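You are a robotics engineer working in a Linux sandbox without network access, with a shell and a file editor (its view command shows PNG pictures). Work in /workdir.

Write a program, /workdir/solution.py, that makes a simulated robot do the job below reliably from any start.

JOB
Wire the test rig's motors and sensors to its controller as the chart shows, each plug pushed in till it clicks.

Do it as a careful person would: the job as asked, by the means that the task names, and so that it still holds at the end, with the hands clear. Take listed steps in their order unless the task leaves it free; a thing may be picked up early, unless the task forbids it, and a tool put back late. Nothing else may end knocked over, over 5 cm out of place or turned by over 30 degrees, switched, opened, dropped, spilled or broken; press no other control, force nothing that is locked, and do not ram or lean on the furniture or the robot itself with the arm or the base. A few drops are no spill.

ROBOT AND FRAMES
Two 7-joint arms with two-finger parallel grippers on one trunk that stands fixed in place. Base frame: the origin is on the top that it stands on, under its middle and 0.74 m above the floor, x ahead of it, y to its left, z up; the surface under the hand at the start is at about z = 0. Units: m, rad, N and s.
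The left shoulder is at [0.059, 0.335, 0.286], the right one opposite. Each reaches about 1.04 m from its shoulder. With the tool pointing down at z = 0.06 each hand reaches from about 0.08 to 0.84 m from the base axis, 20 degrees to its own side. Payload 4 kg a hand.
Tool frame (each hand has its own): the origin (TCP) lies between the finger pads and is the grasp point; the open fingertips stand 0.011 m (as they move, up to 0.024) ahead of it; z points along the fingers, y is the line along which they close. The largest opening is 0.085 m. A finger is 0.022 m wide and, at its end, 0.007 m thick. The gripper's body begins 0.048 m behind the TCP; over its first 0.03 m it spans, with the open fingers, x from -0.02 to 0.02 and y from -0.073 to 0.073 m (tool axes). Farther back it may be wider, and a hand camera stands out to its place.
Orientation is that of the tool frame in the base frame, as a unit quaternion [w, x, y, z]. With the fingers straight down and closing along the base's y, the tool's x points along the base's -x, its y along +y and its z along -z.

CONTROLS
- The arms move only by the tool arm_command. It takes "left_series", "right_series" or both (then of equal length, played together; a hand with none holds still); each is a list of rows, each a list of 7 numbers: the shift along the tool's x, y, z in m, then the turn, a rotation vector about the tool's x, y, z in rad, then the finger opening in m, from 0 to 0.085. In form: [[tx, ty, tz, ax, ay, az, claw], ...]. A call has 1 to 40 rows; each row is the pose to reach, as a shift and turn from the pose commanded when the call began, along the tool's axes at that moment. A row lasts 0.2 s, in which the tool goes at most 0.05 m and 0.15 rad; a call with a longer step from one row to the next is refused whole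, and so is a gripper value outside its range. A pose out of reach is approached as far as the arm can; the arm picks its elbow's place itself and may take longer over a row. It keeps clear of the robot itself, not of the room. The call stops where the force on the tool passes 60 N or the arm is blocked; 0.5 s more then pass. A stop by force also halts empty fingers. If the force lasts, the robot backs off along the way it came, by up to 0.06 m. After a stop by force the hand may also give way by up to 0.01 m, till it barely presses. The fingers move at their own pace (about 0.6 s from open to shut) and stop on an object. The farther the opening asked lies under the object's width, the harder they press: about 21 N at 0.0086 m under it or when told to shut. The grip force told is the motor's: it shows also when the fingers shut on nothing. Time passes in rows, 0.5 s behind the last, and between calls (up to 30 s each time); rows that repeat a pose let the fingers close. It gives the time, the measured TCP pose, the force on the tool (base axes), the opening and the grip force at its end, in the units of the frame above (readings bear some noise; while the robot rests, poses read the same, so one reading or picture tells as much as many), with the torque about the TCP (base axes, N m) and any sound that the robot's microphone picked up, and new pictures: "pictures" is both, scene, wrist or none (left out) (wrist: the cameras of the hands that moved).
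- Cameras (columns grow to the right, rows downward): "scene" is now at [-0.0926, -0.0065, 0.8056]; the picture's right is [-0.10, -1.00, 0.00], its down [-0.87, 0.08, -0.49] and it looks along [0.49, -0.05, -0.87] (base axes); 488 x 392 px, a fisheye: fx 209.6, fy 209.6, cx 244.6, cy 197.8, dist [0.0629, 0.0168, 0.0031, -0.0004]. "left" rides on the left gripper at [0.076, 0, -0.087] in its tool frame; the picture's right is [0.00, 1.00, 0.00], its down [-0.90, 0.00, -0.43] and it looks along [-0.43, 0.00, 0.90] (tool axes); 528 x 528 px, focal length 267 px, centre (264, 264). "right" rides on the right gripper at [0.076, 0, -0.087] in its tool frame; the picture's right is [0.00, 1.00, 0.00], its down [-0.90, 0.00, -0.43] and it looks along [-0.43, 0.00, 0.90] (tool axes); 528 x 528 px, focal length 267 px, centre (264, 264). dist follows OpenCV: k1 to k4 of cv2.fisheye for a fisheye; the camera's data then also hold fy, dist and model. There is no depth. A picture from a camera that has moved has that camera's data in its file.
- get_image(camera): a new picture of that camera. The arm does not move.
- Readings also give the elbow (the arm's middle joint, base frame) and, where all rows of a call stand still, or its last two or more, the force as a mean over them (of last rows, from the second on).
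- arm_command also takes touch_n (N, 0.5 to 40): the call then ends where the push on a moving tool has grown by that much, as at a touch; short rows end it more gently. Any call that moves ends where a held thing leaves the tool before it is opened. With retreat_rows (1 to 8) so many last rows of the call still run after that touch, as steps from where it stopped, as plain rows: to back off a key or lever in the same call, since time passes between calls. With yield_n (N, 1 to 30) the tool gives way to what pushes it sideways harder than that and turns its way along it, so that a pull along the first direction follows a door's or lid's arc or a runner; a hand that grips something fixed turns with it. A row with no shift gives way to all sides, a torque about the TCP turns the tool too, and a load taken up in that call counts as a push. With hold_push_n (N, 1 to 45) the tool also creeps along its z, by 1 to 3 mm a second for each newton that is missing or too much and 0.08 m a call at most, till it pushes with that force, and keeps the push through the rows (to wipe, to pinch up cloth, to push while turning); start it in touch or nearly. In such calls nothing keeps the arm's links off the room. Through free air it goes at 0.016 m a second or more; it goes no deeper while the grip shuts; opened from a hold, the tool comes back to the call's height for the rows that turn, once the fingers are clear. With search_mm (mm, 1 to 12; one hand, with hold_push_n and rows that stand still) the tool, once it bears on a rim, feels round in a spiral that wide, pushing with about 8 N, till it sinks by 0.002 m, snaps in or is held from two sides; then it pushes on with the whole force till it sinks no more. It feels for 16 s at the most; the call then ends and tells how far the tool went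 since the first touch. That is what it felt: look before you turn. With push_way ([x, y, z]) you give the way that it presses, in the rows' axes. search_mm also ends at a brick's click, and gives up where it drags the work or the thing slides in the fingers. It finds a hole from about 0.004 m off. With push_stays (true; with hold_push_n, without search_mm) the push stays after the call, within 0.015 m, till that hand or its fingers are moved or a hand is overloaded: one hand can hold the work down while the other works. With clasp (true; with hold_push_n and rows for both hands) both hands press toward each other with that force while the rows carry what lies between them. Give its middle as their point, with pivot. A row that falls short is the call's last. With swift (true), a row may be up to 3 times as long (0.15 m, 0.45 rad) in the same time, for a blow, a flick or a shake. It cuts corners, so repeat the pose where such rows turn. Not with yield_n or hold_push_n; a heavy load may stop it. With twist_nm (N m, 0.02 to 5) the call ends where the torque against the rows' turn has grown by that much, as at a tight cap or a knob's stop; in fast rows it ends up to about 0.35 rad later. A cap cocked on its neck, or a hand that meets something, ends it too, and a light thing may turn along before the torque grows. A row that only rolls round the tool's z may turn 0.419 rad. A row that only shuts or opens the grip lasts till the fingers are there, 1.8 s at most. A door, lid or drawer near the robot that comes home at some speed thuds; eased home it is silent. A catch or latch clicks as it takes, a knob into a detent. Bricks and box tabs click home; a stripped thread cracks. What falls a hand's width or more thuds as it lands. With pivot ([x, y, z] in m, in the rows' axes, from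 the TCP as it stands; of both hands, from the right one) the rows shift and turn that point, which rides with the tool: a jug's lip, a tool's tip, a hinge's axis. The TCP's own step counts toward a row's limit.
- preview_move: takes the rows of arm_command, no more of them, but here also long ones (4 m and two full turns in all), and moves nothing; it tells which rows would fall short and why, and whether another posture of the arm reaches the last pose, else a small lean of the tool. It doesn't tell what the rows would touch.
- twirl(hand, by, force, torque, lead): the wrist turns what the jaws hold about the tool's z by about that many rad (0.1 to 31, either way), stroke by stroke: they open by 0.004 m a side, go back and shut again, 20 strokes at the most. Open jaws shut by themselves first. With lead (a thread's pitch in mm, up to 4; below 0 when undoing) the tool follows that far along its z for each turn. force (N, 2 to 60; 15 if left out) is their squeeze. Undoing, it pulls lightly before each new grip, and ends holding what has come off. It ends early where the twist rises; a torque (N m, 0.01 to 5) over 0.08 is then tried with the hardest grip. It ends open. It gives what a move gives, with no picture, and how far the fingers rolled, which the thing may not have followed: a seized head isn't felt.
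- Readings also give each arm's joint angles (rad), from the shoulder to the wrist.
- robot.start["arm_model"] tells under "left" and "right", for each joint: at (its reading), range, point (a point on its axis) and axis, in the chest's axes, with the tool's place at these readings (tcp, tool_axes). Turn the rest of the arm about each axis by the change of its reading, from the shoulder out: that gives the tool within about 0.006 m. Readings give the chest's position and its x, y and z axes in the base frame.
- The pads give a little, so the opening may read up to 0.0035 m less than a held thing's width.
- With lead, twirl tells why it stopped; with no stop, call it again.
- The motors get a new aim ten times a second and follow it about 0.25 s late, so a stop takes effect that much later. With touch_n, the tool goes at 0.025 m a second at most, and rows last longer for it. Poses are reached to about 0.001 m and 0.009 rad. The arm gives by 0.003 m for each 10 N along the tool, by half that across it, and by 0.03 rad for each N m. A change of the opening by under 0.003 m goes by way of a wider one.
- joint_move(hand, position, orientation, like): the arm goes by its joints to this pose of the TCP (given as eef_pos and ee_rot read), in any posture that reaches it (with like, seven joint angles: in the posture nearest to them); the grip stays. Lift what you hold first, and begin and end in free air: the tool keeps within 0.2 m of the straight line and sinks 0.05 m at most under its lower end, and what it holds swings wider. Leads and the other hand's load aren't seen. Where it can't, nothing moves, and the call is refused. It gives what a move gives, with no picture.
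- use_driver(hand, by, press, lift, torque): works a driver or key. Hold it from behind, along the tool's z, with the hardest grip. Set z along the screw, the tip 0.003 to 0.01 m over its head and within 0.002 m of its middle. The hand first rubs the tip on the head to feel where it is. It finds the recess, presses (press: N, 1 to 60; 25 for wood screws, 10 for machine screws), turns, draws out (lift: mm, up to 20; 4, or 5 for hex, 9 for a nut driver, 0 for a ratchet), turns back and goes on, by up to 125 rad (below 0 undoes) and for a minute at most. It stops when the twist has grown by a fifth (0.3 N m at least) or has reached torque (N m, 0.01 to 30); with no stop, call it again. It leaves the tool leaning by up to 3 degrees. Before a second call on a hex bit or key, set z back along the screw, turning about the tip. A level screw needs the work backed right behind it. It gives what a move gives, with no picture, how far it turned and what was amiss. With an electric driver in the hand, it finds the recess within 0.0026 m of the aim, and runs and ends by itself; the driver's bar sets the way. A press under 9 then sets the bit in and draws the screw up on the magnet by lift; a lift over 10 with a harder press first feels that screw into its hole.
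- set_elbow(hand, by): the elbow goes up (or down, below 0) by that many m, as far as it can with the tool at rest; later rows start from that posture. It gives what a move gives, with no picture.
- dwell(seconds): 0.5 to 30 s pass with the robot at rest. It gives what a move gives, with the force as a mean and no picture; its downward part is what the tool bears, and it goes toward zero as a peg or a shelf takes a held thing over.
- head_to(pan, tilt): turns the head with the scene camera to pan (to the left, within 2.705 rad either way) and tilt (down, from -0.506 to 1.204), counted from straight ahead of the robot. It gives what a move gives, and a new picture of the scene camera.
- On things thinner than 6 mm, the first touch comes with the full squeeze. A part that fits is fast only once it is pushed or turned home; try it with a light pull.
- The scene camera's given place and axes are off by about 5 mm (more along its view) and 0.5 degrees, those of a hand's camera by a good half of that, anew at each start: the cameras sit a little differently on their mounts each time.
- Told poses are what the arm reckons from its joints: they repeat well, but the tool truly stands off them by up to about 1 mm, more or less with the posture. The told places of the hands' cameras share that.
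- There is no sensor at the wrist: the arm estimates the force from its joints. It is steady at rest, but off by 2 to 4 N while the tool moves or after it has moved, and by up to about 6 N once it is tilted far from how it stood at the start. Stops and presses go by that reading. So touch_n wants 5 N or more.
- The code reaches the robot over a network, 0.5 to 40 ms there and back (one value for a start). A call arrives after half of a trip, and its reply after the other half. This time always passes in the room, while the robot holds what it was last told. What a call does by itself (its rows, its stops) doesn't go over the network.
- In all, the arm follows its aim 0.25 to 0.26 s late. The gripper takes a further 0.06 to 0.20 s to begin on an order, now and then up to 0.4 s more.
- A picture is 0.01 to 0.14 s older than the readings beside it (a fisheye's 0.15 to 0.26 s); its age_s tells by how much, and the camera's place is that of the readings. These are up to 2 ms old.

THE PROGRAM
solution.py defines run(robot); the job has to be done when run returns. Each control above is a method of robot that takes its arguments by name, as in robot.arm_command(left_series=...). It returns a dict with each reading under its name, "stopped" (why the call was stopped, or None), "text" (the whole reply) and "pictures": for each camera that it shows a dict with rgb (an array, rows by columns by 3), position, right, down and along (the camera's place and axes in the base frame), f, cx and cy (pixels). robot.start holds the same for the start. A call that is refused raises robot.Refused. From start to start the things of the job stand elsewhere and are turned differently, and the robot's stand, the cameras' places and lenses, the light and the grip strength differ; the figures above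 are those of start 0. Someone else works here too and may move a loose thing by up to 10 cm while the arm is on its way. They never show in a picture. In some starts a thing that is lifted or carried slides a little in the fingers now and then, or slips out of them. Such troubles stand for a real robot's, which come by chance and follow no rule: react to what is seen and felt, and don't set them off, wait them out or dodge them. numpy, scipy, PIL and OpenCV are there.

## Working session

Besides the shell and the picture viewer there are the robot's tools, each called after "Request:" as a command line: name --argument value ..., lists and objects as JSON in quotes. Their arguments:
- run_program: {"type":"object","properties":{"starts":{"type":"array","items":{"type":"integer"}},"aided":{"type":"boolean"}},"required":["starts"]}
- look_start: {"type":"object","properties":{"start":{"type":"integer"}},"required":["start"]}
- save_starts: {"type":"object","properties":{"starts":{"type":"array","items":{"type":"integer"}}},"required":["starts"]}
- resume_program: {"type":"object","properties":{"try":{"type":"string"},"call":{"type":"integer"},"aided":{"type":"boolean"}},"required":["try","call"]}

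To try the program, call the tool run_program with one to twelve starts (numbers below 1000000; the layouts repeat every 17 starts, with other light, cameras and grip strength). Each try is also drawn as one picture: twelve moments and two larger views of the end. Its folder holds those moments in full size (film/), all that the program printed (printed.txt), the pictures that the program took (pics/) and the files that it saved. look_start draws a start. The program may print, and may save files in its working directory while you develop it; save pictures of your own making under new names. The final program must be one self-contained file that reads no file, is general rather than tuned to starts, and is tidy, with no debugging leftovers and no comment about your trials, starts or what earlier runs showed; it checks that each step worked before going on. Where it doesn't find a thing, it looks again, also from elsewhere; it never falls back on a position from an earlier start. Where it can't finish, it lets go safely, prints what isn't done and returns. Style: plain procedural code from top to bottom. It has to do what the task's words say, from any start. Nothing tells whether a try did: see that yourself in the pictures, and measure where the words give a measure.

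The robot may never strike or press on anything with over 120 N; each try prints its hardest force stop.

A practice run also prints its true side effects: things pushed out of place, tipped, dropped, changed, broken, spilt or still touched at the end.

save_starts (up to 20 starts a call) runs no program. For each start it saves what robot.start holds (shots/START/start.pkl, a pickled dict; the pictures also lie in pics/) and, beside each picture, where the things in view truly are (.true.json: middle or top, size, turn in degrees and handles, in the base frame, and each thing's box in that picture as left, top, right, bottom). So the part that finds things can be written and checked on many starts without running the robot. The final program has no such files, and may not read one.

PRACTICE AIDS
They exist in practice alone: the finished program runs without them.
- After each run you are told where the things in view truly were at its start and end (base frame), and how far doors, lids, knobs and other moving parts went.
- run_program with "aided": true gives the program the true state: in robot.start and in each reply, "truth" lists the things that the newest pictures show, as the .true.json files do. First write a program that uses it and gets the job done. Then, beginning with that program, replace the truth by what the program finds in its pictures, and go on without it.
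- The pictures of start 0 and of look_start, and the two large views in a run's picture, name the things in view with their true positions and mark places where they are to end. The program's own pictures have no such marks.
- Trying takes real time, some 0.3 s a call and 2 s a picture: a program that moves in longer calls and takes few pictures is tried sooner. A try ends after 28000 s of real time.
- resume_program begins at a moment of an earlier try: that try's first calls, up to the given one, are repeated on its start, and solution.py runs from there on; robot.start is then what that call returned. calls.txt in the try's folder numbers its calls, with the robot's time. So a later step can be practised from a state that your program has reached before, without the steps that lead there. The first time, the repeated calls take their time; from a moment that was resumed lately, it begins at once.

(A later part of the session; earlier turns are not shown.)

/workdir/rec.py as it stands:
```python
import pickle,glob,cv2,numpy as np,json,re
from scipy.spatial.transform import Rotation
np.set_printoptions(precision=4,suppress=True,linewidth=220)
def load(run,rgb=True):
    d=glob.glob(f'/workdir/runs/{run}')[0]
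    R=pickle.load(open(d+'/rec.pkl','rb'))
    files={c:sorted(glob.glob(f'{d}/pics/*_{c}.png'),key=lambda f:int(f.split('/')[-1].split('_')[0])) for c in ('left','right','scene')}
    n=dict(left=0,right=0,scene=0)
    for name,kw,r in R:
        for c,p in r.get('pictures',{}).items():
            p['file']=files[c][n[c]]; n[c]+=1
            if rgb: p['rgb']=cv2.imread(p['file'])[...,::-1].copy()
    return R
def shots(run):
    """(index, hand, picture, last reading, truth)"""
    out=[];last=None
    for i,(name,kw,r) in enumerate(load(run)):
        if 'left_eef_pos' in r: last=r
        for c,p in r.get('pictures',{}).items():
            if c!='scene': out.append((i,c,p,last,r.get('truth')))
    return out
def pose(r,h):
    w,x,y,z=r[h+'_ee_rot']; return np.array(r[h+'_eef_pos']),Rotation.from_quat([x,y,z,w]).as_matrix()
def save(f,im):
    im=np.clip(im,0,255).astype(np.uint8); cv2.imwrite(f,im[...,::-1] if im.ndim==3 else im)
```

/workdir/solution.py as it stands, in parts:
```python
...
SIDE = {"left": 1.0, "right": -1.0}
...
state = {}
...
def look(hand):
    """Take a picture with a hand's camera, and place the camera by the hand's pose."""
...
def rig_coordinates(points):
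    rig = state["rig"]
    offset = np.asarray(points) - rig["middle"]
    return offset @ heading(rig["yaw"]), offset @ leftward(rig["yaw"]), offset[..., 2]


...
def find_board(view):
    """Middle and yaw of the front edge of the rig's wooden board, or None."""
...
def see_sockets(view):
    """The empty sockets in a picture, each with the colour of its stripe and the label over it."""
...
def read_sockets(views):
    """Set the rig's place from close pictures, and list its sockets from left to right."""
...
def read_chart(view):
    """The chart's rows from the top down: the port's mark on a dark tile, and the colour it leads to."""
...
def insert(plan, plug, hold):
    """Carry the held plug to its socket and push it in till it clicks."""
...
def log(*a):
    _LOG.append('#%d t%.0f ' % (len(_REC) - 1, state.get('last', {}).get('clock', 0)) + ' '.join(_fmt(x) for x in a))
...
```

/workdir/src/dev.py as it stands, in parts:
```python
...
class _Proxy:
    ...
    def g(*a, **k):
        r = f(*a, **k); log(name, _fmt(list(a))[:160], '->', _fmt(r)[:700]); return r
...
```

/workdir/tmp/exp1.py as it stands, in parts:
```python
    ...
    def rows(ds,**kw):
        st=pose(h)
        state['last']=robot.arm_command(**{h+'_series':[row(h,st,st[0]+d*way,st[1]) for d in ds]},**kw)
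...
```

View /workdir/tmp/g.png

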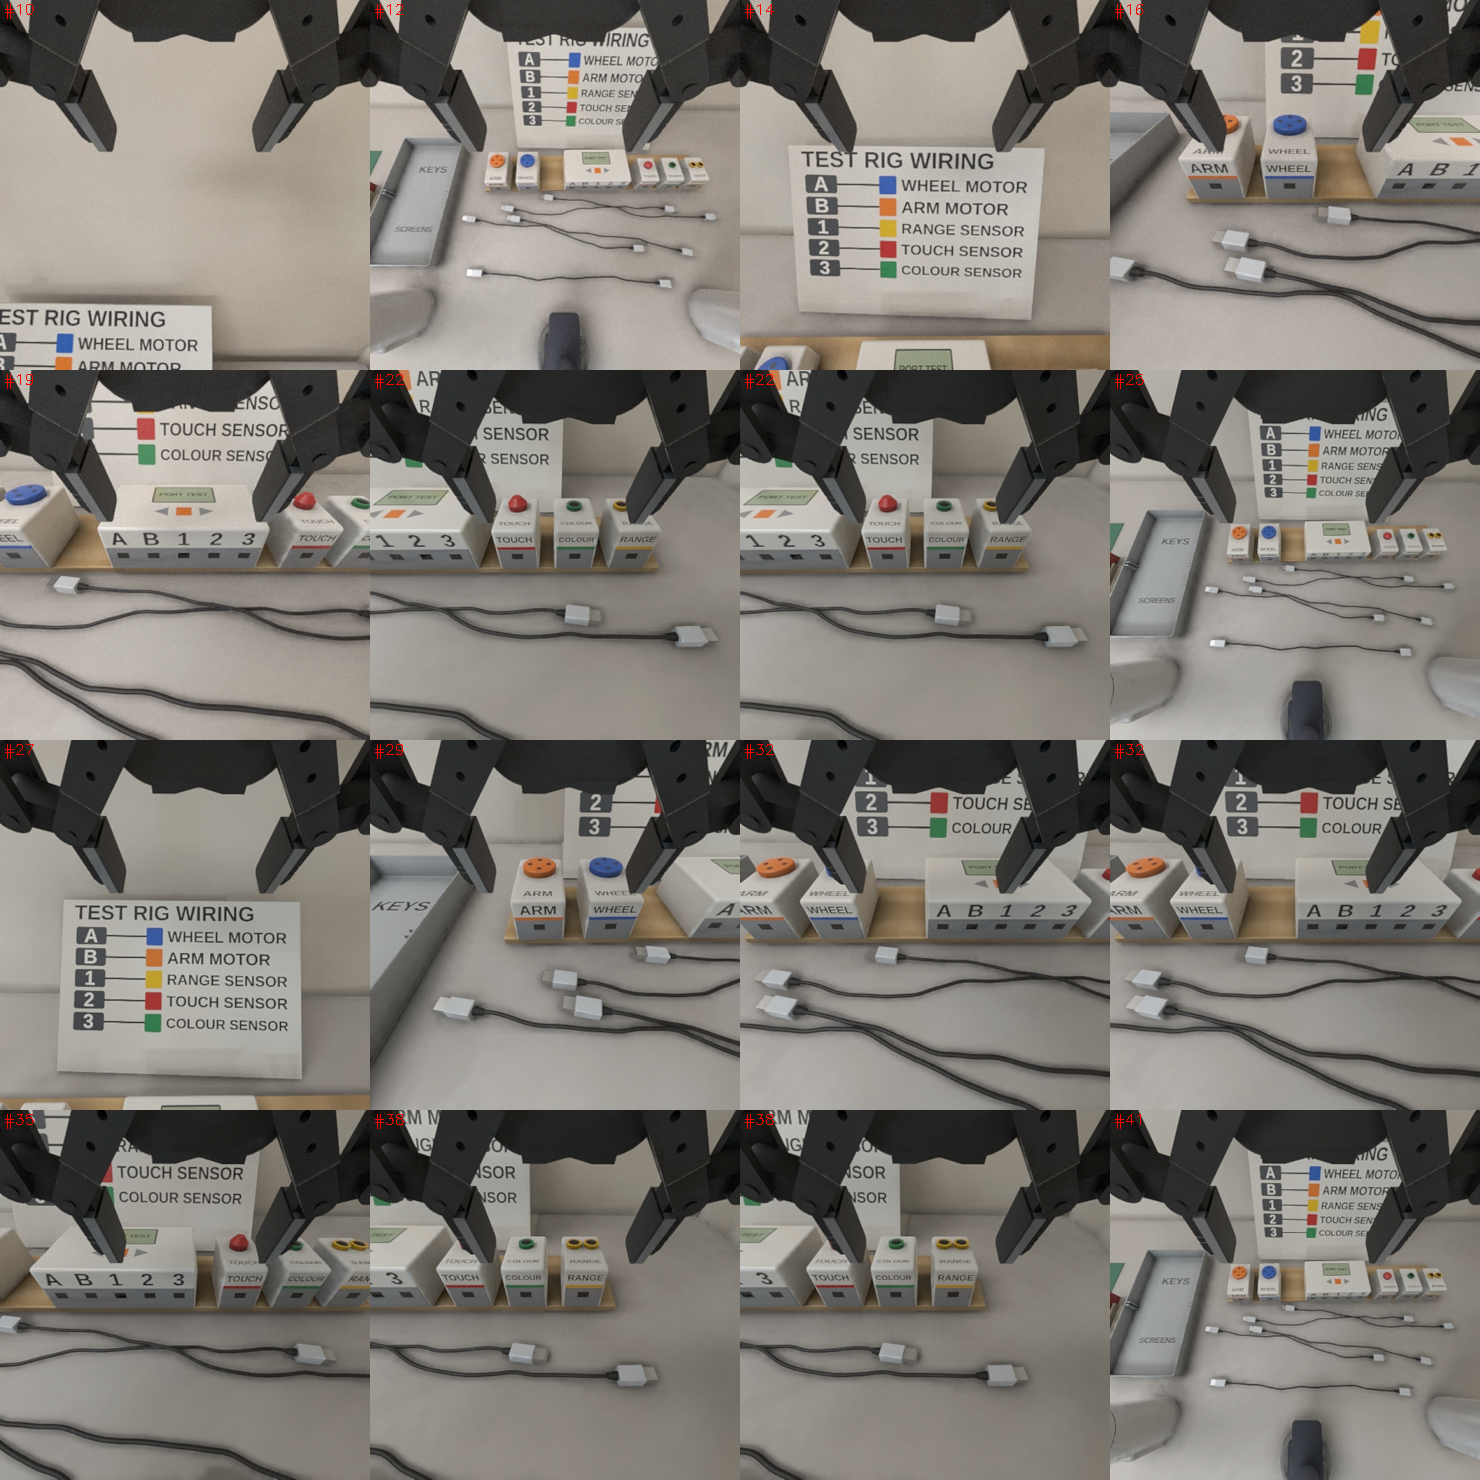

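```bash
cd /workdir && cat > tmp/rp.py <<'E'
# helpers: rebuild views of a run
import sys; sys.path.insert(0,'/workdir')
from rec import *
import rec
import solution as S
def views(run):
    R=load(run); log=open(f'/workdir/runs/{run}/log.txt').read()
    m=re.findall(r'find_mount .*-> \[(.*)\]',log)
    mounts=dict(zip(S.HANDS,[np.array(x.split(),float) for x in m]))
    out={}; last=None
    class Rb:
        def get_image(s,camera): return s.r
    rb=Rb()
    chest=np.array(R[0][2]['chest position'],float)
    S.state.clear(); S.state.update(robot=rb,mount=mounts,grip={h:S.OPEN for h in S.HANDS},shoulder={h:chest+[0.06,0.333*S.SIDE[h],0] for h in S.HANDS},sockets=[],pairs=[],failures=[],own=[],others=[],doubts=0,stuck=0,popped=False)
    for i,(n,kw,r) in enumerate(R):
        if 'left_eef_pos' in r: last=r
        if n=='get_image' and kw['camera']!='scene':
            rb.r=r; S.state['last']=last; v=S.look(kw['camera']); v['hand']=kw['camera']; v['truth']=r.get('truth'); v['last']=last; out[i]=v
    return out
E
cat > tmp/t11.py <<'E'
from rp import *
V=views('011_start10'); print(list(V))
S.state['rig']=S.find_board(V[12]); print(S.state['rig'])
for i in (14,27,43): print(i,len(S.read_chart(V[i])),[e['hue'] for e in S.read_chart(V[i])])
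for vs in ([16,19,22],[16,19,22,29,32,35,38]):
    so=S.read_sockets([V[i] for i in vs]); print(S.state['rig'])
    for s in so: print(round(s['left'],4),s['hue'],np.linalg.norm(s['hue']))
for i in (16,19,22,29,32,35,38):
    print(i,V[i]['hand'],[np.round(np.array(S.rig_coordinates(s['at'])[:2])*1000,1).tolist() for s in S.see_sockets(V[i])])
E
cd tmp && python3 t11.py; grep find_mount ../runs/*start10/log.txt
```

```text
[3, 6, 7, 10, 12, 14, 16, 19, 22, 25, 27, 29, 32, 35, 38, 41, 43, 45, 48]
{'middle': array([ 0.3518, -0.0957,  0.    ]), 'yaw': np.float64(0.015998634876343207)}
14 7 [array([-0.472 , -0.4537], dtype=float32), array([0.6398, 0.2656], dtype=float32), array([0.5102, 0.5522], dtype=float32), array([0.7406, 0.008 ], dtype=float32), array([-0.457,  0.355], dtype=float32), array([0.3474, 0.2297], dtype=float32), array([0.3566, 0.2329], dtype=float32)]
27 5 [array([-0.4727, -0.4551], dtype=float32), array([0.6382, 0.2628], dtype=float32), array([0.5108, 0.5526], dtype=float32), array([ 0.74, -0.  ], dtype=float32), array([-0.463 ,  0.3533], dtype=float32)]
43 5 [array([-0.4884, -0.4631], dtype=float32), array([0.6539, 0.2765], dtype=float32), array([0.5252, 0.5687], dtype=float32), array([0.7595, 0.0051], dtype=float32), array([-0.473 ,  0.3619], dtype=float32)]
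{'middle': array([ 0.3506, -0.0957,  0.    ]), 'yaw': np.float64(0.01576343784255281)}
0.2668 [0.5934 0.2194] 0.6326216
0.1861 [-0.4268 -0.4363] 0.6103507
0.0671 [-0.0363 -0.0408] 0.05465537
0.0339 [-0.0434 -0.0428] 0.061003443
0.001 [-0.0411 -0.0503] 0.06494885
-0.0323 [-0.0416 -0.0469] 0.06269485
-0.0652 [-0.0401 -0.0501] 0.06416208
-0.1345 [0.728  0.0146] 0.7281347
-0.1992 [-0.3377  0.2809] 0.4392279
-0.2636 [0.459  0.4393] 0.63538545
{'middle': array([ 0.3498, -0.0958,  0.    ]), 'yaw': np.float64(0.018652585945795976)}
0.2654 [0.6237 0.2393] 0.6679866
0.1861 [-0.422  -0.4294] 0.60206765
0.0671 [-0.0412 -0.0436] 0.05995685
0.0341 [-0.0439 -0.0435] 0.061811037
0.001 [-0.0408 -0.0495] 0.06414866
-0.0321 [-0.0426 -0.0466] 0.06317315
-0.065 [-0.0467 -0.0413] 0.06239688
-0.1348 [0.7285 0.0152] 0.72867364
-0.1994 [-0.3442  0.2914] 0.45103475
-0.2641 [0.4725 0.453 ] 0.65458757
16 right [[1.0, 266.6], [1.0, 186.1], [1.0, 66.3], [1.0, 33.5]]
19 right [[1.5, 67.1], [1.5, 34.3], [1.5, 0.9], [1.5, -32.4], [1.5, -65.7], [1.5, -135.0]]
22 left [[-0.0, -199.6], [0.0, -264.1], [-0.5, -32.0], [-0.5, -65.4], [-0.5, -134.7]]
29 left [[-1.0, 265.6], [-1.0, 185.6]]
32 left [[-0.5, 1.5], [-0.5, -31.3], [-0.5, -63.7], [-1.0, 66.9], [-1.0, 34.1], [-1.5, 185.8]]
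35 left [[-0.0, -134.1], [-0.0, -198.6], [-0.5, 34.1], [-0.5, 1.2], [-0.5, -32.2], [-0.5, -65.1], [-1.0, 67.0]]
38 left [[0.0, -264.1], [-0.5, -134.5], [-0.5, -199.7]]
../runs/007_start10/log.txt:#6 t25 find_mount [[pic, pic]] -> [ 0.0761  0.004  -0.0861]
../runs/007_start10/log.txt:#10 t42 find_mount [[pic, pic]] -> [ 0.0738 -0.0003 -0.0814]
../runs/009_start10/log.txt:#6 t25 find_mount [[pic, pic]] -> [ 0.0761  0.004  -0.0861]
../runs/009_start10/log.txt:#10 t42 find_mount [[pic, pic]] -> [ 0.0738 -0.0003 -0.0815]
../runs/010_start10/log.txt:#6 t25 find_mount [[pic, pic]] -> [ 0.0761  0.004  -0.086 ]
../runs/010_start10/log.txt:#10 t42 find_mount [[pic, pic]] -> [ 0.0738 -0.0003 -0.0815]
../runs/011_start10/log.txt:#6 t25 find_mount [[pic, pic]] -> [ 0.0761  0.004  -0.0861]
../runs/011_start10/log.txt:#10 t42 find_mount [[pic, pic]] -> [ 0.0738 -0.0003 -0.0814]
```

```bash
cd /workdir && for s in 0 1 2 7; do echo "== $s"; python3 tmp/lg.py 011_start$s | sed 's/ | fit [^|]*//g; s/ | gap [0-9.]* | mouth/ | m/' | cut -c1-300; done
```

```text
== 0
 | RIG(0.401, -0.029, -92.0)
#31 PLAN insert left [ 0.293 -0.255 ] yaw:-1.57 p 0. r 0.33 socket -0.201 cost 0.8 T | cl 0.9/0. | gap 0.0168 tips 0.0052| gap 0.0164 | mouth [-0.61 0.0053]| TOUCH | entry F 12.7 [-1.9 1.5 0.5] | SANK[0.0058, -0.001, 0.0003] | search 6.5 | press 0.006 6.5 4.3 F | SANK[0.0012, 0.0007, 0.0001] | searc
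#55 PLAN insert right [0.277 0.146] yaw:1.36 p 0.08 r 0. socket -0.067 cost 0. T | cl 1./0. | gap 0.0147 tips 0.0042| gap 0.015 | mouth [1.45 0.0096]| entry T 8.3 [-2. -1.4 -0.7] | press 0.006 8.3 1.04 T | END T
#79 PLAN insert left [ 0.242 -0.253 ] yaw:-1.6 p 0.08 r 0. socket -0.136 cost 1.89 T | cl 1./0. | gap 0.015 tips 0.0054| gap 0.0147 | mouth [-2.5 0.038]| entry T 8.4 [-4. -0.3 1.6] | press 0.006 8.4 -0.57 T | END T | totals [ 1.53 14.8 16.6]
#103 PLAN insert right [0.246 0.191] yaw:1.27 p 0.08 r 0. socket -0.033 cost 0. T | cl 0.9/0. | gap 0.015 tips 0.0053| gap 0.015 | mouth [ 1.42 -1.52 ]| entry T 8.3 [-1.7 1.3 1.1] | press 0.006 8.3 0.293 T | END T
#125 PLAN insert right [0.222 0.244 ] yaw:1.4 p 0.08 r 0. socket 0.184 cost 2.8 T | cl 0.9/0. | gap 0.015 tips 0.0047| gap 0.015 | mouth [-0.7 1.5]| entry T 9.5 [-4.2 -2.9 1. ] | press 0.006 9.5 0.75 T | END T | totals [ 1.31 17.8 21.1]
#152 PLAN insert left [ 0.212 -0.189 ] yaw:-1.28 p 0.08 r 0. socket 0.066 cost 0.33 T | cl 1./0.2 | gap 0.015 tips 0.0053| gap 0.015 | mouth [-1.31 -0.48]| entry T 9.2 [-5.1 -0.9 1.1] | press 0.006 9.2 -0.297 T | END T
#173 PLAN insert left [ 0.188 -0.33 ] yaw:-1.75 p 0.08 r -0.22 socket -0.266 cost 2.9 T | cl 1./0. | gap 0.0161 tips 0.0055| gap 0.0161 | mouth [ 1.31 -0.0091]| entry T 10.7 [-5.3 3.3 1.4] | SANK[0.0058, 0.0008, 0.0004] | search 5.1 | press 0.006 5.1 3.9 F | SANK[0.001, 0.0013, 0.0006] | search 2.9 
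#201 PLAN insert right [0.1 0.056] yaw:1.9 p 0.08 r 0.22 socket -0.0005 cost 0.141 T | cl 1./0. | gap 0.0164 tips 0.005| gap 0.0164 | mouth [ 2.1 -1.52]| TOUCH | entry F 12.7 [0.9 2.4 0.3] | SANK[0.009, 0.0007, 0.0024] | search 3.6 | press 0.006 3.6 1.5 T | END T
#223 PLAN insert right [0.186 0.249] yaw:1.42 p 0.08 r 0. socket 0.265 cost 3. T | cl 0.9/0. | gap 0.015 tips 0.0049| gap 0.015 | mouth [-0.7 0.99]| entry T 9.8 [-3.5 -1.1 -1.4] | press 0.006 9.8 0.87 T | END T | totals [0.75]
#245 PLAN insert left [ 0.183 -0.133 ] yaw:-1.96 p 0.08 r 0. socket 0.033 cost 0.295 T | cl 0.9/0.4 | gap 0.015 tips 0.0046| gap 0.015 | mouth [-1.93 -0.46]| entry T 7. [-4.5 1.2 1.2] | press 0.006 7. 0.198 T | END T
#273 real time 1010.1 cpu 38.8
== 1
 | RIG(0.448, 0.024, -91.0)
#31 PLAN insert right [0.349 0.236] yaw:1.57 p 0. r -0.33 socket 0.185 cost 0.61 T | cl 0.9/0. | gap 0.0163 tips 0.0058| gap 0.016 | mouth [ 0.59 -0.0056]| TOUCH | entry F 11.6 [-0.6 -0.3 1.8] | the right went: [0.0076, -0.0005, -0.0003] | search 3.8 | press 0.006 3.8 -0.72 T | END T | totals [ 2.1 
#56 PLAN insert left [ 0.348 -0.152 ] yaw:-1.31 p 0.3 r 0.33 socket 0.066 cost 0.46 T | cl 0.9/0. | gap 0.0163 tips 0.0084| gap 0.0163 | mouth [-0.99 1.48]| TOUCH | entry F 14. [-1.6 0.6 1.4] | SANK[0.0072, -0.0021, 0.0009] | search 6.6 | press 0.006 6.6 1.06 T | END T
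#80 PLAN insert left [ 0.313 -0.198 ] yaw:-1.56 p 0.08 r 0. socket -0.2 cost 1.34 T | cl 1./0. | gap 0.0152 tips 0.0048| gap 0.0152 | mouth [-0.68 -0.0041]| entry T 7.6 [-2.1 0.1 0.7] | press 0.006 7.6 -1.05 T | END T | totals [ 1.61 8.5 21.]
#102 PLAN shift right [0.304 0.198] yaw:1.33 sure:0.61 by:boot} p 0.08 r 0. socket -0.067 cost 0.7 T [0.289 0.138] yaw:1.33} | cl 0.7/0. | gap 0.0076 tips 0.004 | totals [-1.36 6.7 13.1]
#117 PLAN insert right [0.292 0.139] yaw:1.15 p 0.08 r 0. socket -0.067 cost 0. T | cl 1./0. | gap 0.0152 tips 0.0049| gap 0.0148 | mouth [ 1.4 -0.52]| TOUCH | entry F 8. [-1.2 1.1 3.8] | SANK[0.0043, -0.0006, 0.0002] | heard: snap | search 1.71 | END T
#140 PLAN insert left [ 0.267 -0.224 ] yaw:-1.13 p 0.08 r 0. socket -0.135 cost 2.8 T | cl 0.9/0. | gap 0.0148 tips 0.0052| gap 0.0148 | mouth [-0. 0.5]| entry T 8.9 [-3.5 1.3 0.7] | press 0.006 8.9 -0.179 T | END T | totals [ 1.49 13.7 21.2]
#161 PLAN insert right [0.268 0.208] yaw:1.24 p 0.08 r 0. socket -0.034 cost 0. T | cl 1./0. | gap 0.0152 tips 0.0047| gap 0.0152 | mouth [-0. -1.]| entry T 8.5 [-5. 1.4 0.6] | press 0.006 8.5 0.134 T | END T | survey 5 of 4
#182 PLAN insert left [ 0.184 -0.161 ] yaw:-1.54 p 0.08 r 0. socket -0.266 cost 3. T | cl 0.9/0. | gap 0.0152 tips 0.0039| gap 0.0148 | mouth [-0. 1.5]| entry T 8.6 [-4.1 1. 0.7] | press 0.006 8.6 -0.226 T | END T | survey 4 of 3 | totals [ 0.95 20.9 21.]
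#209 PLAN insert right [0.22 0.12] yaw:1.53 p 0.08 r 0. socket -0.0006 cost 0.045 T | cl 1./1. | survey 4 of 3 | totals [-1.96 20.9 21.]
#215 PLAN insert right [0.221 0.12] yaw:1.51 p 0.08 r 0. socket -0.0006 cost 0.54 T | cl 1./1. | survey 4 of 3 | totals [-1.87 21. 21. ]
#221 PLAN shift right [0.221 0.12] yaw:1.5 sure:0.98 by:boot} p 0.08 r 0. socket -0.0006 cost 0.66 T [0.221 0.075] yaw:1.59} | cl 1./0. | gap 0.0076 tips 0.0044 | totals [-2. 21. 21.]
#234 PLAN insert right [0.222 0.074 ] yaw:1.4 p 0.08 r 0. socket -0.0006 cost 0. T | cl 1./0. | gap 0.0152 tips 0.0051| gap 0.0152 | mouth [-0. -1.]| entry T 8.9 [-5.2 -1.5 4.6] | press 0.006 8.9 -0.147 T | END T
#254 PLAN insert right [0.206 0.171] yaw:1.42 p 0.08 r 0. socket 0.265 cost 3.3 T | cl 1./0. | gap 0.0152 tips 0.0045| gap 0.0148 | mouth [-0. -1.5]| entry T 8.9 [-4.2 -0.2 2.5] | press 0.006 8.9 0.021 T | END T | totals [0.68]
#281 PLAN insert left [ 0.205 -0.075 ] yaw:-1.71 p 0.08 r 0. socket 0.032 cost 0.4 T | cl 0.9/0.4 | gap 0.0152 tips 0.0073| gap 0.0152 | mouth [-0. 0.5]| entry T 8.6 [-4.5 3. 1.2] | press 0.006 8.6 -0.83 T | END T
#310 real time 1028. cpu 48.9
== 2
 | RIG(0.448, 0.001, -89.0) | lift rig 0.036 0.065 | rig gap 0.056 | RIG(0.467, 0.005, -93.0)
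#57 PLAN insert right [0.428 0.363 ] yaw:1.39 p 0.3 r -0.1 socket 0.187 cost 0.8 T | cl 0.9/0. | gap 0.0152 tips 0.0072| gap 0.0152 | mouth [ 2.9 -1.04]| entry T 10. [-5.6 -3.3 0.8] | press 0.006 10. 0.352 T | END T | totals [ 1.87 21.3 21.4]
#79 PLAN insert left [ 0.364 -0.119 ] yaw:-1.1 p 0.08 r 0.33 socket 0.068 cost 0.185 T | cl 0.9/0. | gap 0.0159 tips 0.0074| gap 0.0159 | mouth [-3. 1.49]| TOUCH | entry F 11.7 [-1.5 0.9 1.7] | row 3 (left hand): the held thing left the tool; the commanded pose is now the measured one | the left wen
#104 PLAN insert left [0.387 0.057] yaw:0.136 p 0.08 r -0.1 socket 0.068 cost 0.092 T | cl 1./0.1 | gap 0.0155 tips 0.005| gap 0.0155 | mouth [1.31 0.0029]| TOUCH | entry F 10.4 [-1.4 0.7 0.8] | SANK[0.0074, 0.0008, 0.0002] | search 2.8 | press 0.006 2.8 -0.24 T | END T
#125 PLAN insert left [ 0.301 -0.214 ] yaw:-1.57 p 0.08 r 0. socket -0.198 cost 2.1 T | cl 1./0.1 | gap 0.0148 tips 0.0052| gap 0.0152 | mouth [-0. -0.5]| entry T 9.2 [-4. 3. 1.5] | press 0.006 9.2 0.15 T | END T | totals [ 2.1 5.1 21.5]
#146 PLAN insert right [0.31 0.188] yaw:1.37 p 0.08 r 0. socket -0.064 cost 0. T | cl 0.9/0. | gap 0.0152 tips 0.0049| gap 0.0152 | mouth [ 1.4 -1.03]| entry T 7.5 [-0.4 -2.4 -2.7] | press 0.006 7.5 0.96 T | END T
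#167 PLAN insert left [ 0.235 -0.245 ] yaw:-1.9 p 0.08 r 0. socket -0.133 cost 2.3 T | cl 0.9/0. | gap 0.0148 tips 0.0051| gap 0.0152 | mouth [-1.26 1.49]| entry T 8.8 [-3.3 0.6 -1.7] | press 0.006 8.8 0.298 T | END T | totals [ 1.77 21. 21.1]
#188 PLAN insert right [0.271 0.21 ] yaw:1.71 p 0.08 r 0. socket -0.031 cost 0. T | cl 0.9/0. | gap 0.0152 tips 0.0047| gap 0.0148 | mouth [ 1.4 -1.03]| entry T 8.4 [-3.5 -0.8 -0.2] | press 0.006 8.4 1.67 T | END T
#213 PLAN insert left [ 0.304 -0.299 ] yaw:-1.33 p 0.08 r 0. socket -0.263 cost 2.8 T | cl 0.9/0. | gap 0.0152 tips 0.0049| gap 0.0148 | mouth [-2.6 0.49]| entry T 7.9 [-3.6 0.7 0.7] | press 0.006 7.9 0.169 F | SANK[0.0006, -0.0002, 0.0001] | heard: snap | search -0.55 | END T | totals [ 0.88 20.9 2
#240 PLAN insert right [0.183 0.094] yaw:1.71 p 0.08 r 0. socket 0.002 cost 0.071 T | cl 0.9/0. | gap 0.0152 tips 0.004| gap 0.0152 | mouth [ 1.42 -0.51]| entry T 8.5 [-2.2 -2.2 -1.5] | press 0.006 8.5 0.9 T | END T
#264 PLAN insert right [0.207 0.298] yaw:1.54 p 0.08 r 0. socket 0.267 cost 3.6 T | cl 0.9/0. | gap 0.0152 tips 0.0055| gap 0.0152 | mouth [-0.7 0.51]| TOUCH | entry F 9.6 [-1.7 -0.9 -0.9] | SANK[0.0063, -0.0001, -0.0003] | search 2.4 | press 0.006 2.4 1.11 T | END T | totals [0.72]
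#286 PLAN insert left [ 0.194 -0.067 ] yaw:-1.84 p 0.08 r 0. socket 0.035 cost 0.25 T | cl 0.9/0.3 | gap 0.0152 tips 0.0056| gap 0.0152 | mouth [-1.27 0.0001]| entry T 7.7 [-3.1 0.4 -1.5] | press 0.006 7.7 -0.77 T | END T
#312 real time 1031. cpu 41.4
== 7
 | RIG(0.391, -0.095, -90.0) | no reach insert left [ 0.29 -0.368 ] yaw:-1.59 0. 0.33 left hand would fall short: row 1, 2, 3, 4, 5 (row 1: the arm would meet the other arm; short by 0.06 m and 0.279 r
#31 PLAN insert left [ 0.29 -0.368 ] yaw:-1.59 p 0.18 r 0.33 socket -0.199 cost 0.51 T | cl 0.9/0. | gap 0.0164 tips 0.0068| gap 0.0164 | mouth [0.82 1.]| TOUCH | entry F 13.2 [-2.1 0.4 0.9] | SANK[0.0063, -0.0017, 0.0029] | search 6.5 | press 0.006 6.5 5.2 F | SANK[0.0059, -0.0002, 0.0004] | heard:
#57 PLAN insert right [0.292 0.068] yaw:1.28 p 0. r -0.33 socket -0.065 cost 0.18 T | cl 1./0. | gap 0.0164 tips 0.0059| gap 0.0161 | mouth [ 1.17 -1.01]| TOUCH | entry F 10.3 [-1.9 -3. -1.3] | SANK[0.0075, 0.0012, 0.0017] | search 2.5 | press 0.006 2.5 -0.348 F | SANK[0.0007, 0.0001, -0.0001] | hea
#82 PLAN insert left [ 0.24 -0.321 ] yaw:-1.54 p 0.08 r 0. socket -0.134 cost 2.4 T | cl 0.8/0.4 | gap 0.0149 tips 0.0047| unfit hold
#100 PLAN insert left [ 0.24 -0.262 ] yaw:-1.65 p 0.08 r 0. socket -0.134 cost 2.2 T | cl 0.9/0. | gap 0.0152 tips 0.005| gap 0.0152 | mouth [0.66 0.5]| entry T 8.6 [-6. -1.1 2.2] | press 0.006 8.6 0.289 T | END T | survey 8 of 7 | totals [ 1.58 12.2 12.6]
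#123 PLAN insert right [0.213 0.145] yaw:1.56 p 0.08 r 0. socket -0.032 cost 0.304 T | cl 1./0.4 | gap 0.0152 tips 0.0052| gap 0.0149 | mouth [-0.68 -0.99 ]| entry T 7.9 [-3.6 -2. 1.4] | press 0.006 7.9 -0.429 T | END T
#143 PLAN insert right [0.231 0.024] yaw:1.13 p 0.08 r 0. socket 0.0009 cost 2.5 T | cl 0.9/0. | gap 0.0152 tips 0.0045| gap 0.0149 | mouth [-0.71 0.5]| entry T 8.3 [-5.8 -0.7 0.2] | press 0.006 8.3 -0.271 T | END T | totals [ 1.17 11.1 21.2]
#165 PLAN insert left [ 0.213 -0.406 ] yaw:-1.28 p 0.3 r 0. socket -0.265 cost 0.132 T | cl 0.9/0. | gap 0.0149 tips 0.0072| unfit hold | totals [-1.76 11.3 21.1]
#181 PLAN insert left [ 0.258 -0.393 ] yaw:-0.97 p 0.3 r 0. socket -0.265 cost 0.132 T | cl 0.9/0. | gap 0.0149 tips 0.007| gap 0.0149 | mouth [1.98 1.52 ]| entry T 8.5 [-5.6 -0.8 -0.5] | press 0.006 8.5 0.164 T | END T
#205 PLAN insert right [0.215 0.209] yaw:1.3 p 0.08 r 0. socket 0.186 cost 3.1 T | cl 0.9/0. | gap 0.0152 tips 0.0047| gap 0.0149 | mouth [-0. -1.]| entry T 7.7 [-1.5 -2.2 -0.2] | press 0.006 7.7 0.262 T | END T | totals [ 0.76 20.9 20.9] | no reach insert left [ 0.087 -0.237 ] yaw:-1.92 0.18 0. lef
#229 PLAN insert left [ 0.087 -0.237 ] yaw:-1.92 p 0.3 r 0. socket 0.067 cost 0.195 T | cl 1./0.1 | gap 0.0152 tips 0.0067| gap 0.0149 | mouth [ 1. -1.01]| entry T 7.3 [-5.4 0.3 0.6] | press 0.006 7.3 0.56 T | END T
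#254 PLAN insert right [0.078 0.066] yaw:1.69 p 0. r 0.42 socket 0.266 cost 4.2 T | cl 0.9/0.1 | gap 0. tips 0.0117
#267 PLAN insert left [ 0.169 -0.361 ] yaw:-1.39 p 0. r -0.42 socket 0.034 cost 4.4 T | cl 0.9/0. | gap 0.0164 tips 0.007| gap 0.0164 | mouth [-1.18 0.49]| TOUCH | entry F 11.7 [-2.8 -0.4 0.4] | SANK[0.0067, 0.0022, 0.0032] | search 4.8 | press 0.006 4.8 3.7 F | the left went: [0.0016, 0.0016, 0.000
#295 PLAN shift left [ 0.168 -0.363 ] yaw:-1.37 p 0.08 r -0.42 socket 0.034 cost 4.8 T [ 0.213 -0.378 ] yaw:-1.19} | cl 0.9/0. | gap 0. tips 0.0078
#308 PLAN insert right [0.072 0.067] yaw:1.83 p 0. r 0.42 socket 0.266 cost 4.8 T | cl 0.9/0.1 | gap 0. tips 0.0118
#320 PLAN shift right [ 0.099 -0.07 0.002 ] yaw:1.81 by:cable} p 0. r 0. socket 0.266 cost 4.9 T [0.112 0.0077] yaw:2.2} | cl 0. | gap 0.0025 tips 0.0015
#333 PLAN insert right [0.102 0.002 ] yaw:2.5 p 0.08 r 0.1 socket 0.266 cost 2.9 T | cl 0.9/0. | gap 0.0155 tips 0.0051| gap 0.0155 | mouth [-0. 0.]| entry T 10.3 [-3.2 -3.2 -0.8] | press 0.006 10.3 2.3 F | SANK[0.0051, -0.0004, 0.0008] | heard: snap | search -2.7 | END T | RIG(0.394, -0.095, -90.0)
#358 PLAN insert left [ 0.124 -0.186 ] yaw:-1.75 p 0.08 r 0. socket 0.034 cost 0.4 T | cl 0.9/0.4 | gap 0.0152 tips 0.0064| gap 0.0152 | mouth [1.34 1.01]| entry T 8.6 [-4.8 -3.2 -0.4] | press 0.006 8.6 -0.46 T | END T
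#388 real time 1367.2 cpu 53.
```

```bash
cd /workdir && for s in 9 11; do echo "== $s"; python3 tmp/lg.py 011_start$s | sed 's/ | fit [^|]*//g; s/ | gap [0-9.]* | mouth/ | m/' | cut -c1-300; done; cat > tmp/ends.py <<'E'
# last overviews of several runs: ends.py prefix n starts...
import sys; sys.path.insert(0,'/workdir')
from rec import *
pre=sys.argv[1]; idx=[int(x) for x in sys.argv[2].split(',')]; rows=[]
for s in sys.argv[3:]:
    R=load(f'{pre}_start{s}',False); ims=[]; last=None
    for i,(n,kw,r) in enumerate(R):
        if 'left_eef_pos' in r: last=r
        for c,p in r.get('pictures',{}).items():
            if c=='scene' or i<20: continue
            pos,ax=pose(last,c)
            if pos[2]>0.3 and pos[0]<0.33: ims.append((i,p['file']))
    row=[]
    for k in idx:
        i,f=ims[max(k,-len(ims))]
        im=np.ascontiguousarray(cv2.imread(f)[::-1,::-1][195:450,20:508]); cv2.putText(im,'s%s #%d'%(s,i),(3,14),0,0.5,(0,0,255),1); row.append(im)
    rows.append(np.hstack(row))
cv2.imwrite('/workdir/tmp/g.png',np.vstack(rows))
E
python3 tmp/ends.py 011 -4,-2,-1 0 1 2 7 9 11
```

```text
== 9
 | RIG(0.459, 0.004, -89.0)
#30 PLAN insert left [ 0.357 -0.296 ] yaw:-1.56 p 0.08 r 0.22 socket -0.199 cost 0.365 T | cl 0.9/0. | gap 0.0159 tips 0.0056| gap 0.0157 | mouth [-1.31 -0.0009]| TOUCH | entry F 10.9 [-1. 1.5 0.1] | SANK[0.0057, -0.0004, 0.0009] | search 4.6 | press 0.006 4.6 3.6 F | SANK[0.0032, 0.0003, -0.0003] |
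#53 PLAN insert right [0.366 0.146] yaw:1.36 p 0.08 r -0.1 socket -0.065 cost 0.056 T | cl 0.9/0. | gap 0.0151 tips 0.0052| gap 0.0151 | mouth [1.34 1.54]| TOUCH | entry F 10.8 [-1.2 -2.3 1.7] | SANK[0.0067, -0.0002, -0.0003] | search 3.4 | press 0.006 3.4 0.347 T | END T
#76 PLAN insert left [ 0.327 -0.147 ] yaw:-1.56 p 0.08 r 0. socket -0.134 cost 1.54 T | cl 1./0. | gap 0.0151 tips 0.0039| gap 0.0149 | mouth [-1.42 -0.5]| entry T 8.6 [-3.3 -1. 0.4] | press 0.006 8.6 0.053 T | END T | totals [ 2.5 13.9 19.3]
#102 PLAN insert right [0.314 0.239] yaw:1.56 p 0.08 r 0. socket -0.032 cost 0. T | cl 0.9/0. | gap 0.0151 tips 0.005| gap 0.0151 | mouth [1.33 0.53]| entry T 8.4 [-4.2 -4.7 2.9] | press 0.006 8.4 1.04 T | END T
#124 PLAN insert left [ 0.294 -0.291 ] yaw:-1.36 p 0.08 r 0. socket -0.264 cost 2.5 T | cl 0.9/0. | gap 0.0151 tips 0.0054| gap 0.0149 | mouth [-2.8 -0.49]| entry T 8.1 [-1.2 -1.6 0.6] | press 0.006 8.1 2.7 F | SANK[0.0026, 0.0007, 0.0004] | heard: snap | search -0.156 | END T | totals [ 1.48 20.1 2
#146 PLAN insert right [0.261 0.088] yaw:1.3 p 0.08 r 0. socket 0.0014 cost 0.143 T | cl 0.9/0.2 | gap 0.0149 tips 0.005| gap 0.0151 | mouth [0.7 0.52]| entry T 7.6 [-4.2 -5. 2.8] | press 0.006 7.6 0.0055 T | END T
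#167 PLAN insert right [0.244 0.299] yaw:1.56 p 0.08 r 0. socket 0.186 cost 3.1 T | cl 1./0. | gap 0.0151 tips 0.0041| gap 0.0149 | mouth [-0.66 -3.5]| entry T 9.3 [-3.3 1.3 2. ] | press 0.006 9.3 0.142 T | END T | totals [ 0.9 21. 21.]
#191 PLAN insert left [ 0.197 -0.164 ] yaw:-1.69 p 0.08 r 0. socket 0.067 cost 0.4 T | cl 0.9/0.4 | gap 0.0151 tips 0.0052| gap 0.0151 | mouth [-0.68 1.49]| entry T 7.5 [-2. 0.6 0.6] | press 0.006 7.5 -1.89 T | END T
#216 PLAN insert right [0.182 0.14] yaw:1.53 p 0.08 r 0. socket 0.266 cost 3.6 T | cl 0.9/0. | gap 0.0149 tips 0.0049| gap 0.0151 | mouth [0.7 1.52]| entry T 9.4 [-4.5 -6. 3.4] | press 0.006 9.4 0.73 T | END T | totals [0.69]
#241 PLAN insert left [ 0.183 -0.079 ] yaw:-1.66 p 0.08 r 0. socket 0.035 cost 0. T | cl 1./0. | gap 0.0151 tips 0.0045| gap 0.0149 | mouth [-0. -0.5]| entry T 8.2 [-3.4 -1.5 2.3] | press 0.006 8.2 -0.67 T | END T
#271 real time 859.9 cpu 37.1
== 11
 | RIG(0.454, -0.064, -88.0)
#47 PLAN insert left [ 0.351 -0.249 ] yaw:-1.57 p 0.08 r 0.22 socket -0.204 cost 0.262 T | cl 0.9/0. | gap 0.0161 tips 0.0057| gap 0.0161 | mouth [-0.7 -1.01]| TOUCH | entry F 12.1 [-2.3 1.6 0.1] | SANK[0.0058, -0.0002, 0.] | search 6.4 | press 0.006 6.4 4.6 F | SANK[0.0031, -0.0003, 0.0004] | heard
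#70 PLAN insert right [0.343 0.102] yaw:1.3 p 0. r -0.33 socket -0.07 cost 0.18 T | cl 0.9/0. | gap 0.0165 tips 0.0059| gap 0.0165 | mouth [-1.11 1.48]| TOUCH | entry F 10.9 [-1.3 -0.8 2.2] | SANK[0.0067, 0.001, 0.0009] | search 3.9 | press 0.006 3.9 -0.19 T | END T
#93 PLAN insert right [0.303 0.178] yaw:1.59 p 0.08 r 0. socket 0.181 cost 2. T | cl 0.9/0. | gap 0.0147 tips 0.0045| gap 0.0152 | mouth [-0.64 0.0066]| entry T 8.5 [-2.1 -2.3 0.2] | press 0.006 8.5 -1.35 T | END T | totals [ 1.96 18.7 21.6]
#115 PLAN insert left [ 0.305 -0.249 ] yaw:-1.28 p 0.08 r 0. socket 0.062 cost 0.107 T | cl 0.9/0.1 | gap 0.0152 tips 0.0051| gap 0.0152 | mouth [2.8 0.024]| entry T 8.3 [-4.8 -2.3 0.3] | press 0.006 8.3 0.65 T | END T
#135 PLAN insert left [ 0.298 -0.328 ] yaw:-1.21 p 0.08 r 0. socket -0.139 cost 2.5 T | cl 0.9/0. | gap 0.0152 tips 0.0051| gap 0.0147 | mouth [-0.7 -0.0004]| entry T 9.5 [-5.8 0.4 0.9] | press 0.006 9.5 0.7 T | END T | totals [ 1.71 21.3 21.3 ]
#156 PLAN shift right [0.278 0.097] yaw:1.43 sure:0.58 by:boot} p 0.08 r 0. socket -0.037 cost 0.63 T [0.293 0.051] yaw:1.16} | cl 0.5/0. | gap 0.0077 tips 0.0042 | row 4 (right hand): the held thing left the tool; the commanded pose is now the measured one  | totals [-0.025 17.2 18.3]
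#170 PLAN insert right [0.3 0.052] yaw:1.04 p 0.08 r 0. socket -0.037 cost 0. T | cl 0.9/0. | gap 0.0147 tips 0.0051| gap 0.0152 | mouth [-0.62 -0.49]| entry T 9. [-3.4 -1.1 2.2] | press 0.006 9. 0.198 T | END T
#190 PLAN insert right [0.261 0.241] yaw:1.4 p 0.08 r 0. socket 0.261 cost 3. T | cl 0.9/0. | gap 0.0147 tips 0.0054| gap 0.0152 | mouth [-1.93 -0.49 ]| entry T 8.2 [-3.4 -0.8 -2. ] | press 0.006 8.2 -0.43 T | END T | totals [ 1.51 21. 21.]
#211 PLAN insert left [ 0.201 -0.164 ] yaw:-1.77 p 0.08 r 0. socket 0.029 cost 0.4 T | cl 0.9/0.4 | gap 0.0147 tips 0.0051| gap 0.0152 | mouth [2.1 1.54 ]| TOUCH | entry F 11.6 [-1. -0.4 0.3] | SANK[0.0054, 0.0011, 0.0037] | search 5.2 | press 0.006 5.2 1.88 T | END T
#239 PLAN insert right [0.197 0.081] yaw:1.56 p 0.08 r 0. socket -0.0039 cost 3.3 T | cl 0.9/0. | gap 0.0152 tips 0.0045| gap 0.0152 | mouth [-3.2 -0.46 ]| entry T 7.6 [-2.5 -1.7 1.7] | press 0.006 7.6 -1.62 T | END T | totals [1.17]
#261 PLAN insert left [ 0.176 -0.387 ] yaw:-1.56 p 0.3 r -0.33 socket -0.27 cost 0.46 T | cl 0.9/0. | gap 0.0161 tips 0.0087| row 8 (left hand): the held thing left the tool; the commanded pose is now the measured one  | carry stopped [ 0.18 -0.36 0.09] 0. [-0.1 -0.3 1.6] | END F | totals [-1.03]
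#277 PLAN shift left [ 0.178 -0.381 ] yaw:-1.57 p 0.18 r -0.33 socket -0.27 cost 0.7 T [ 0.223 -0.381 ] yaw:-1.42} | cl 0.9/0. | gap 0.0165 tips 0.0077 | totals [-0.035]
#292 PLAN insert left [ 0.226 -0.368 ] yaw:-1.42 p 0.3 r 0. socket -0.27 cost 0.132 T | cl 0.9/0. | gap 0.0147 tips 0.0074| gap 0.0152 | mouth [3.1 0.0135]| entry T 8. [-6.1 -0.2 0.7] | press 0.006 8. 0.95 T | END T
#318 real time 960.7 cpu 42.
```

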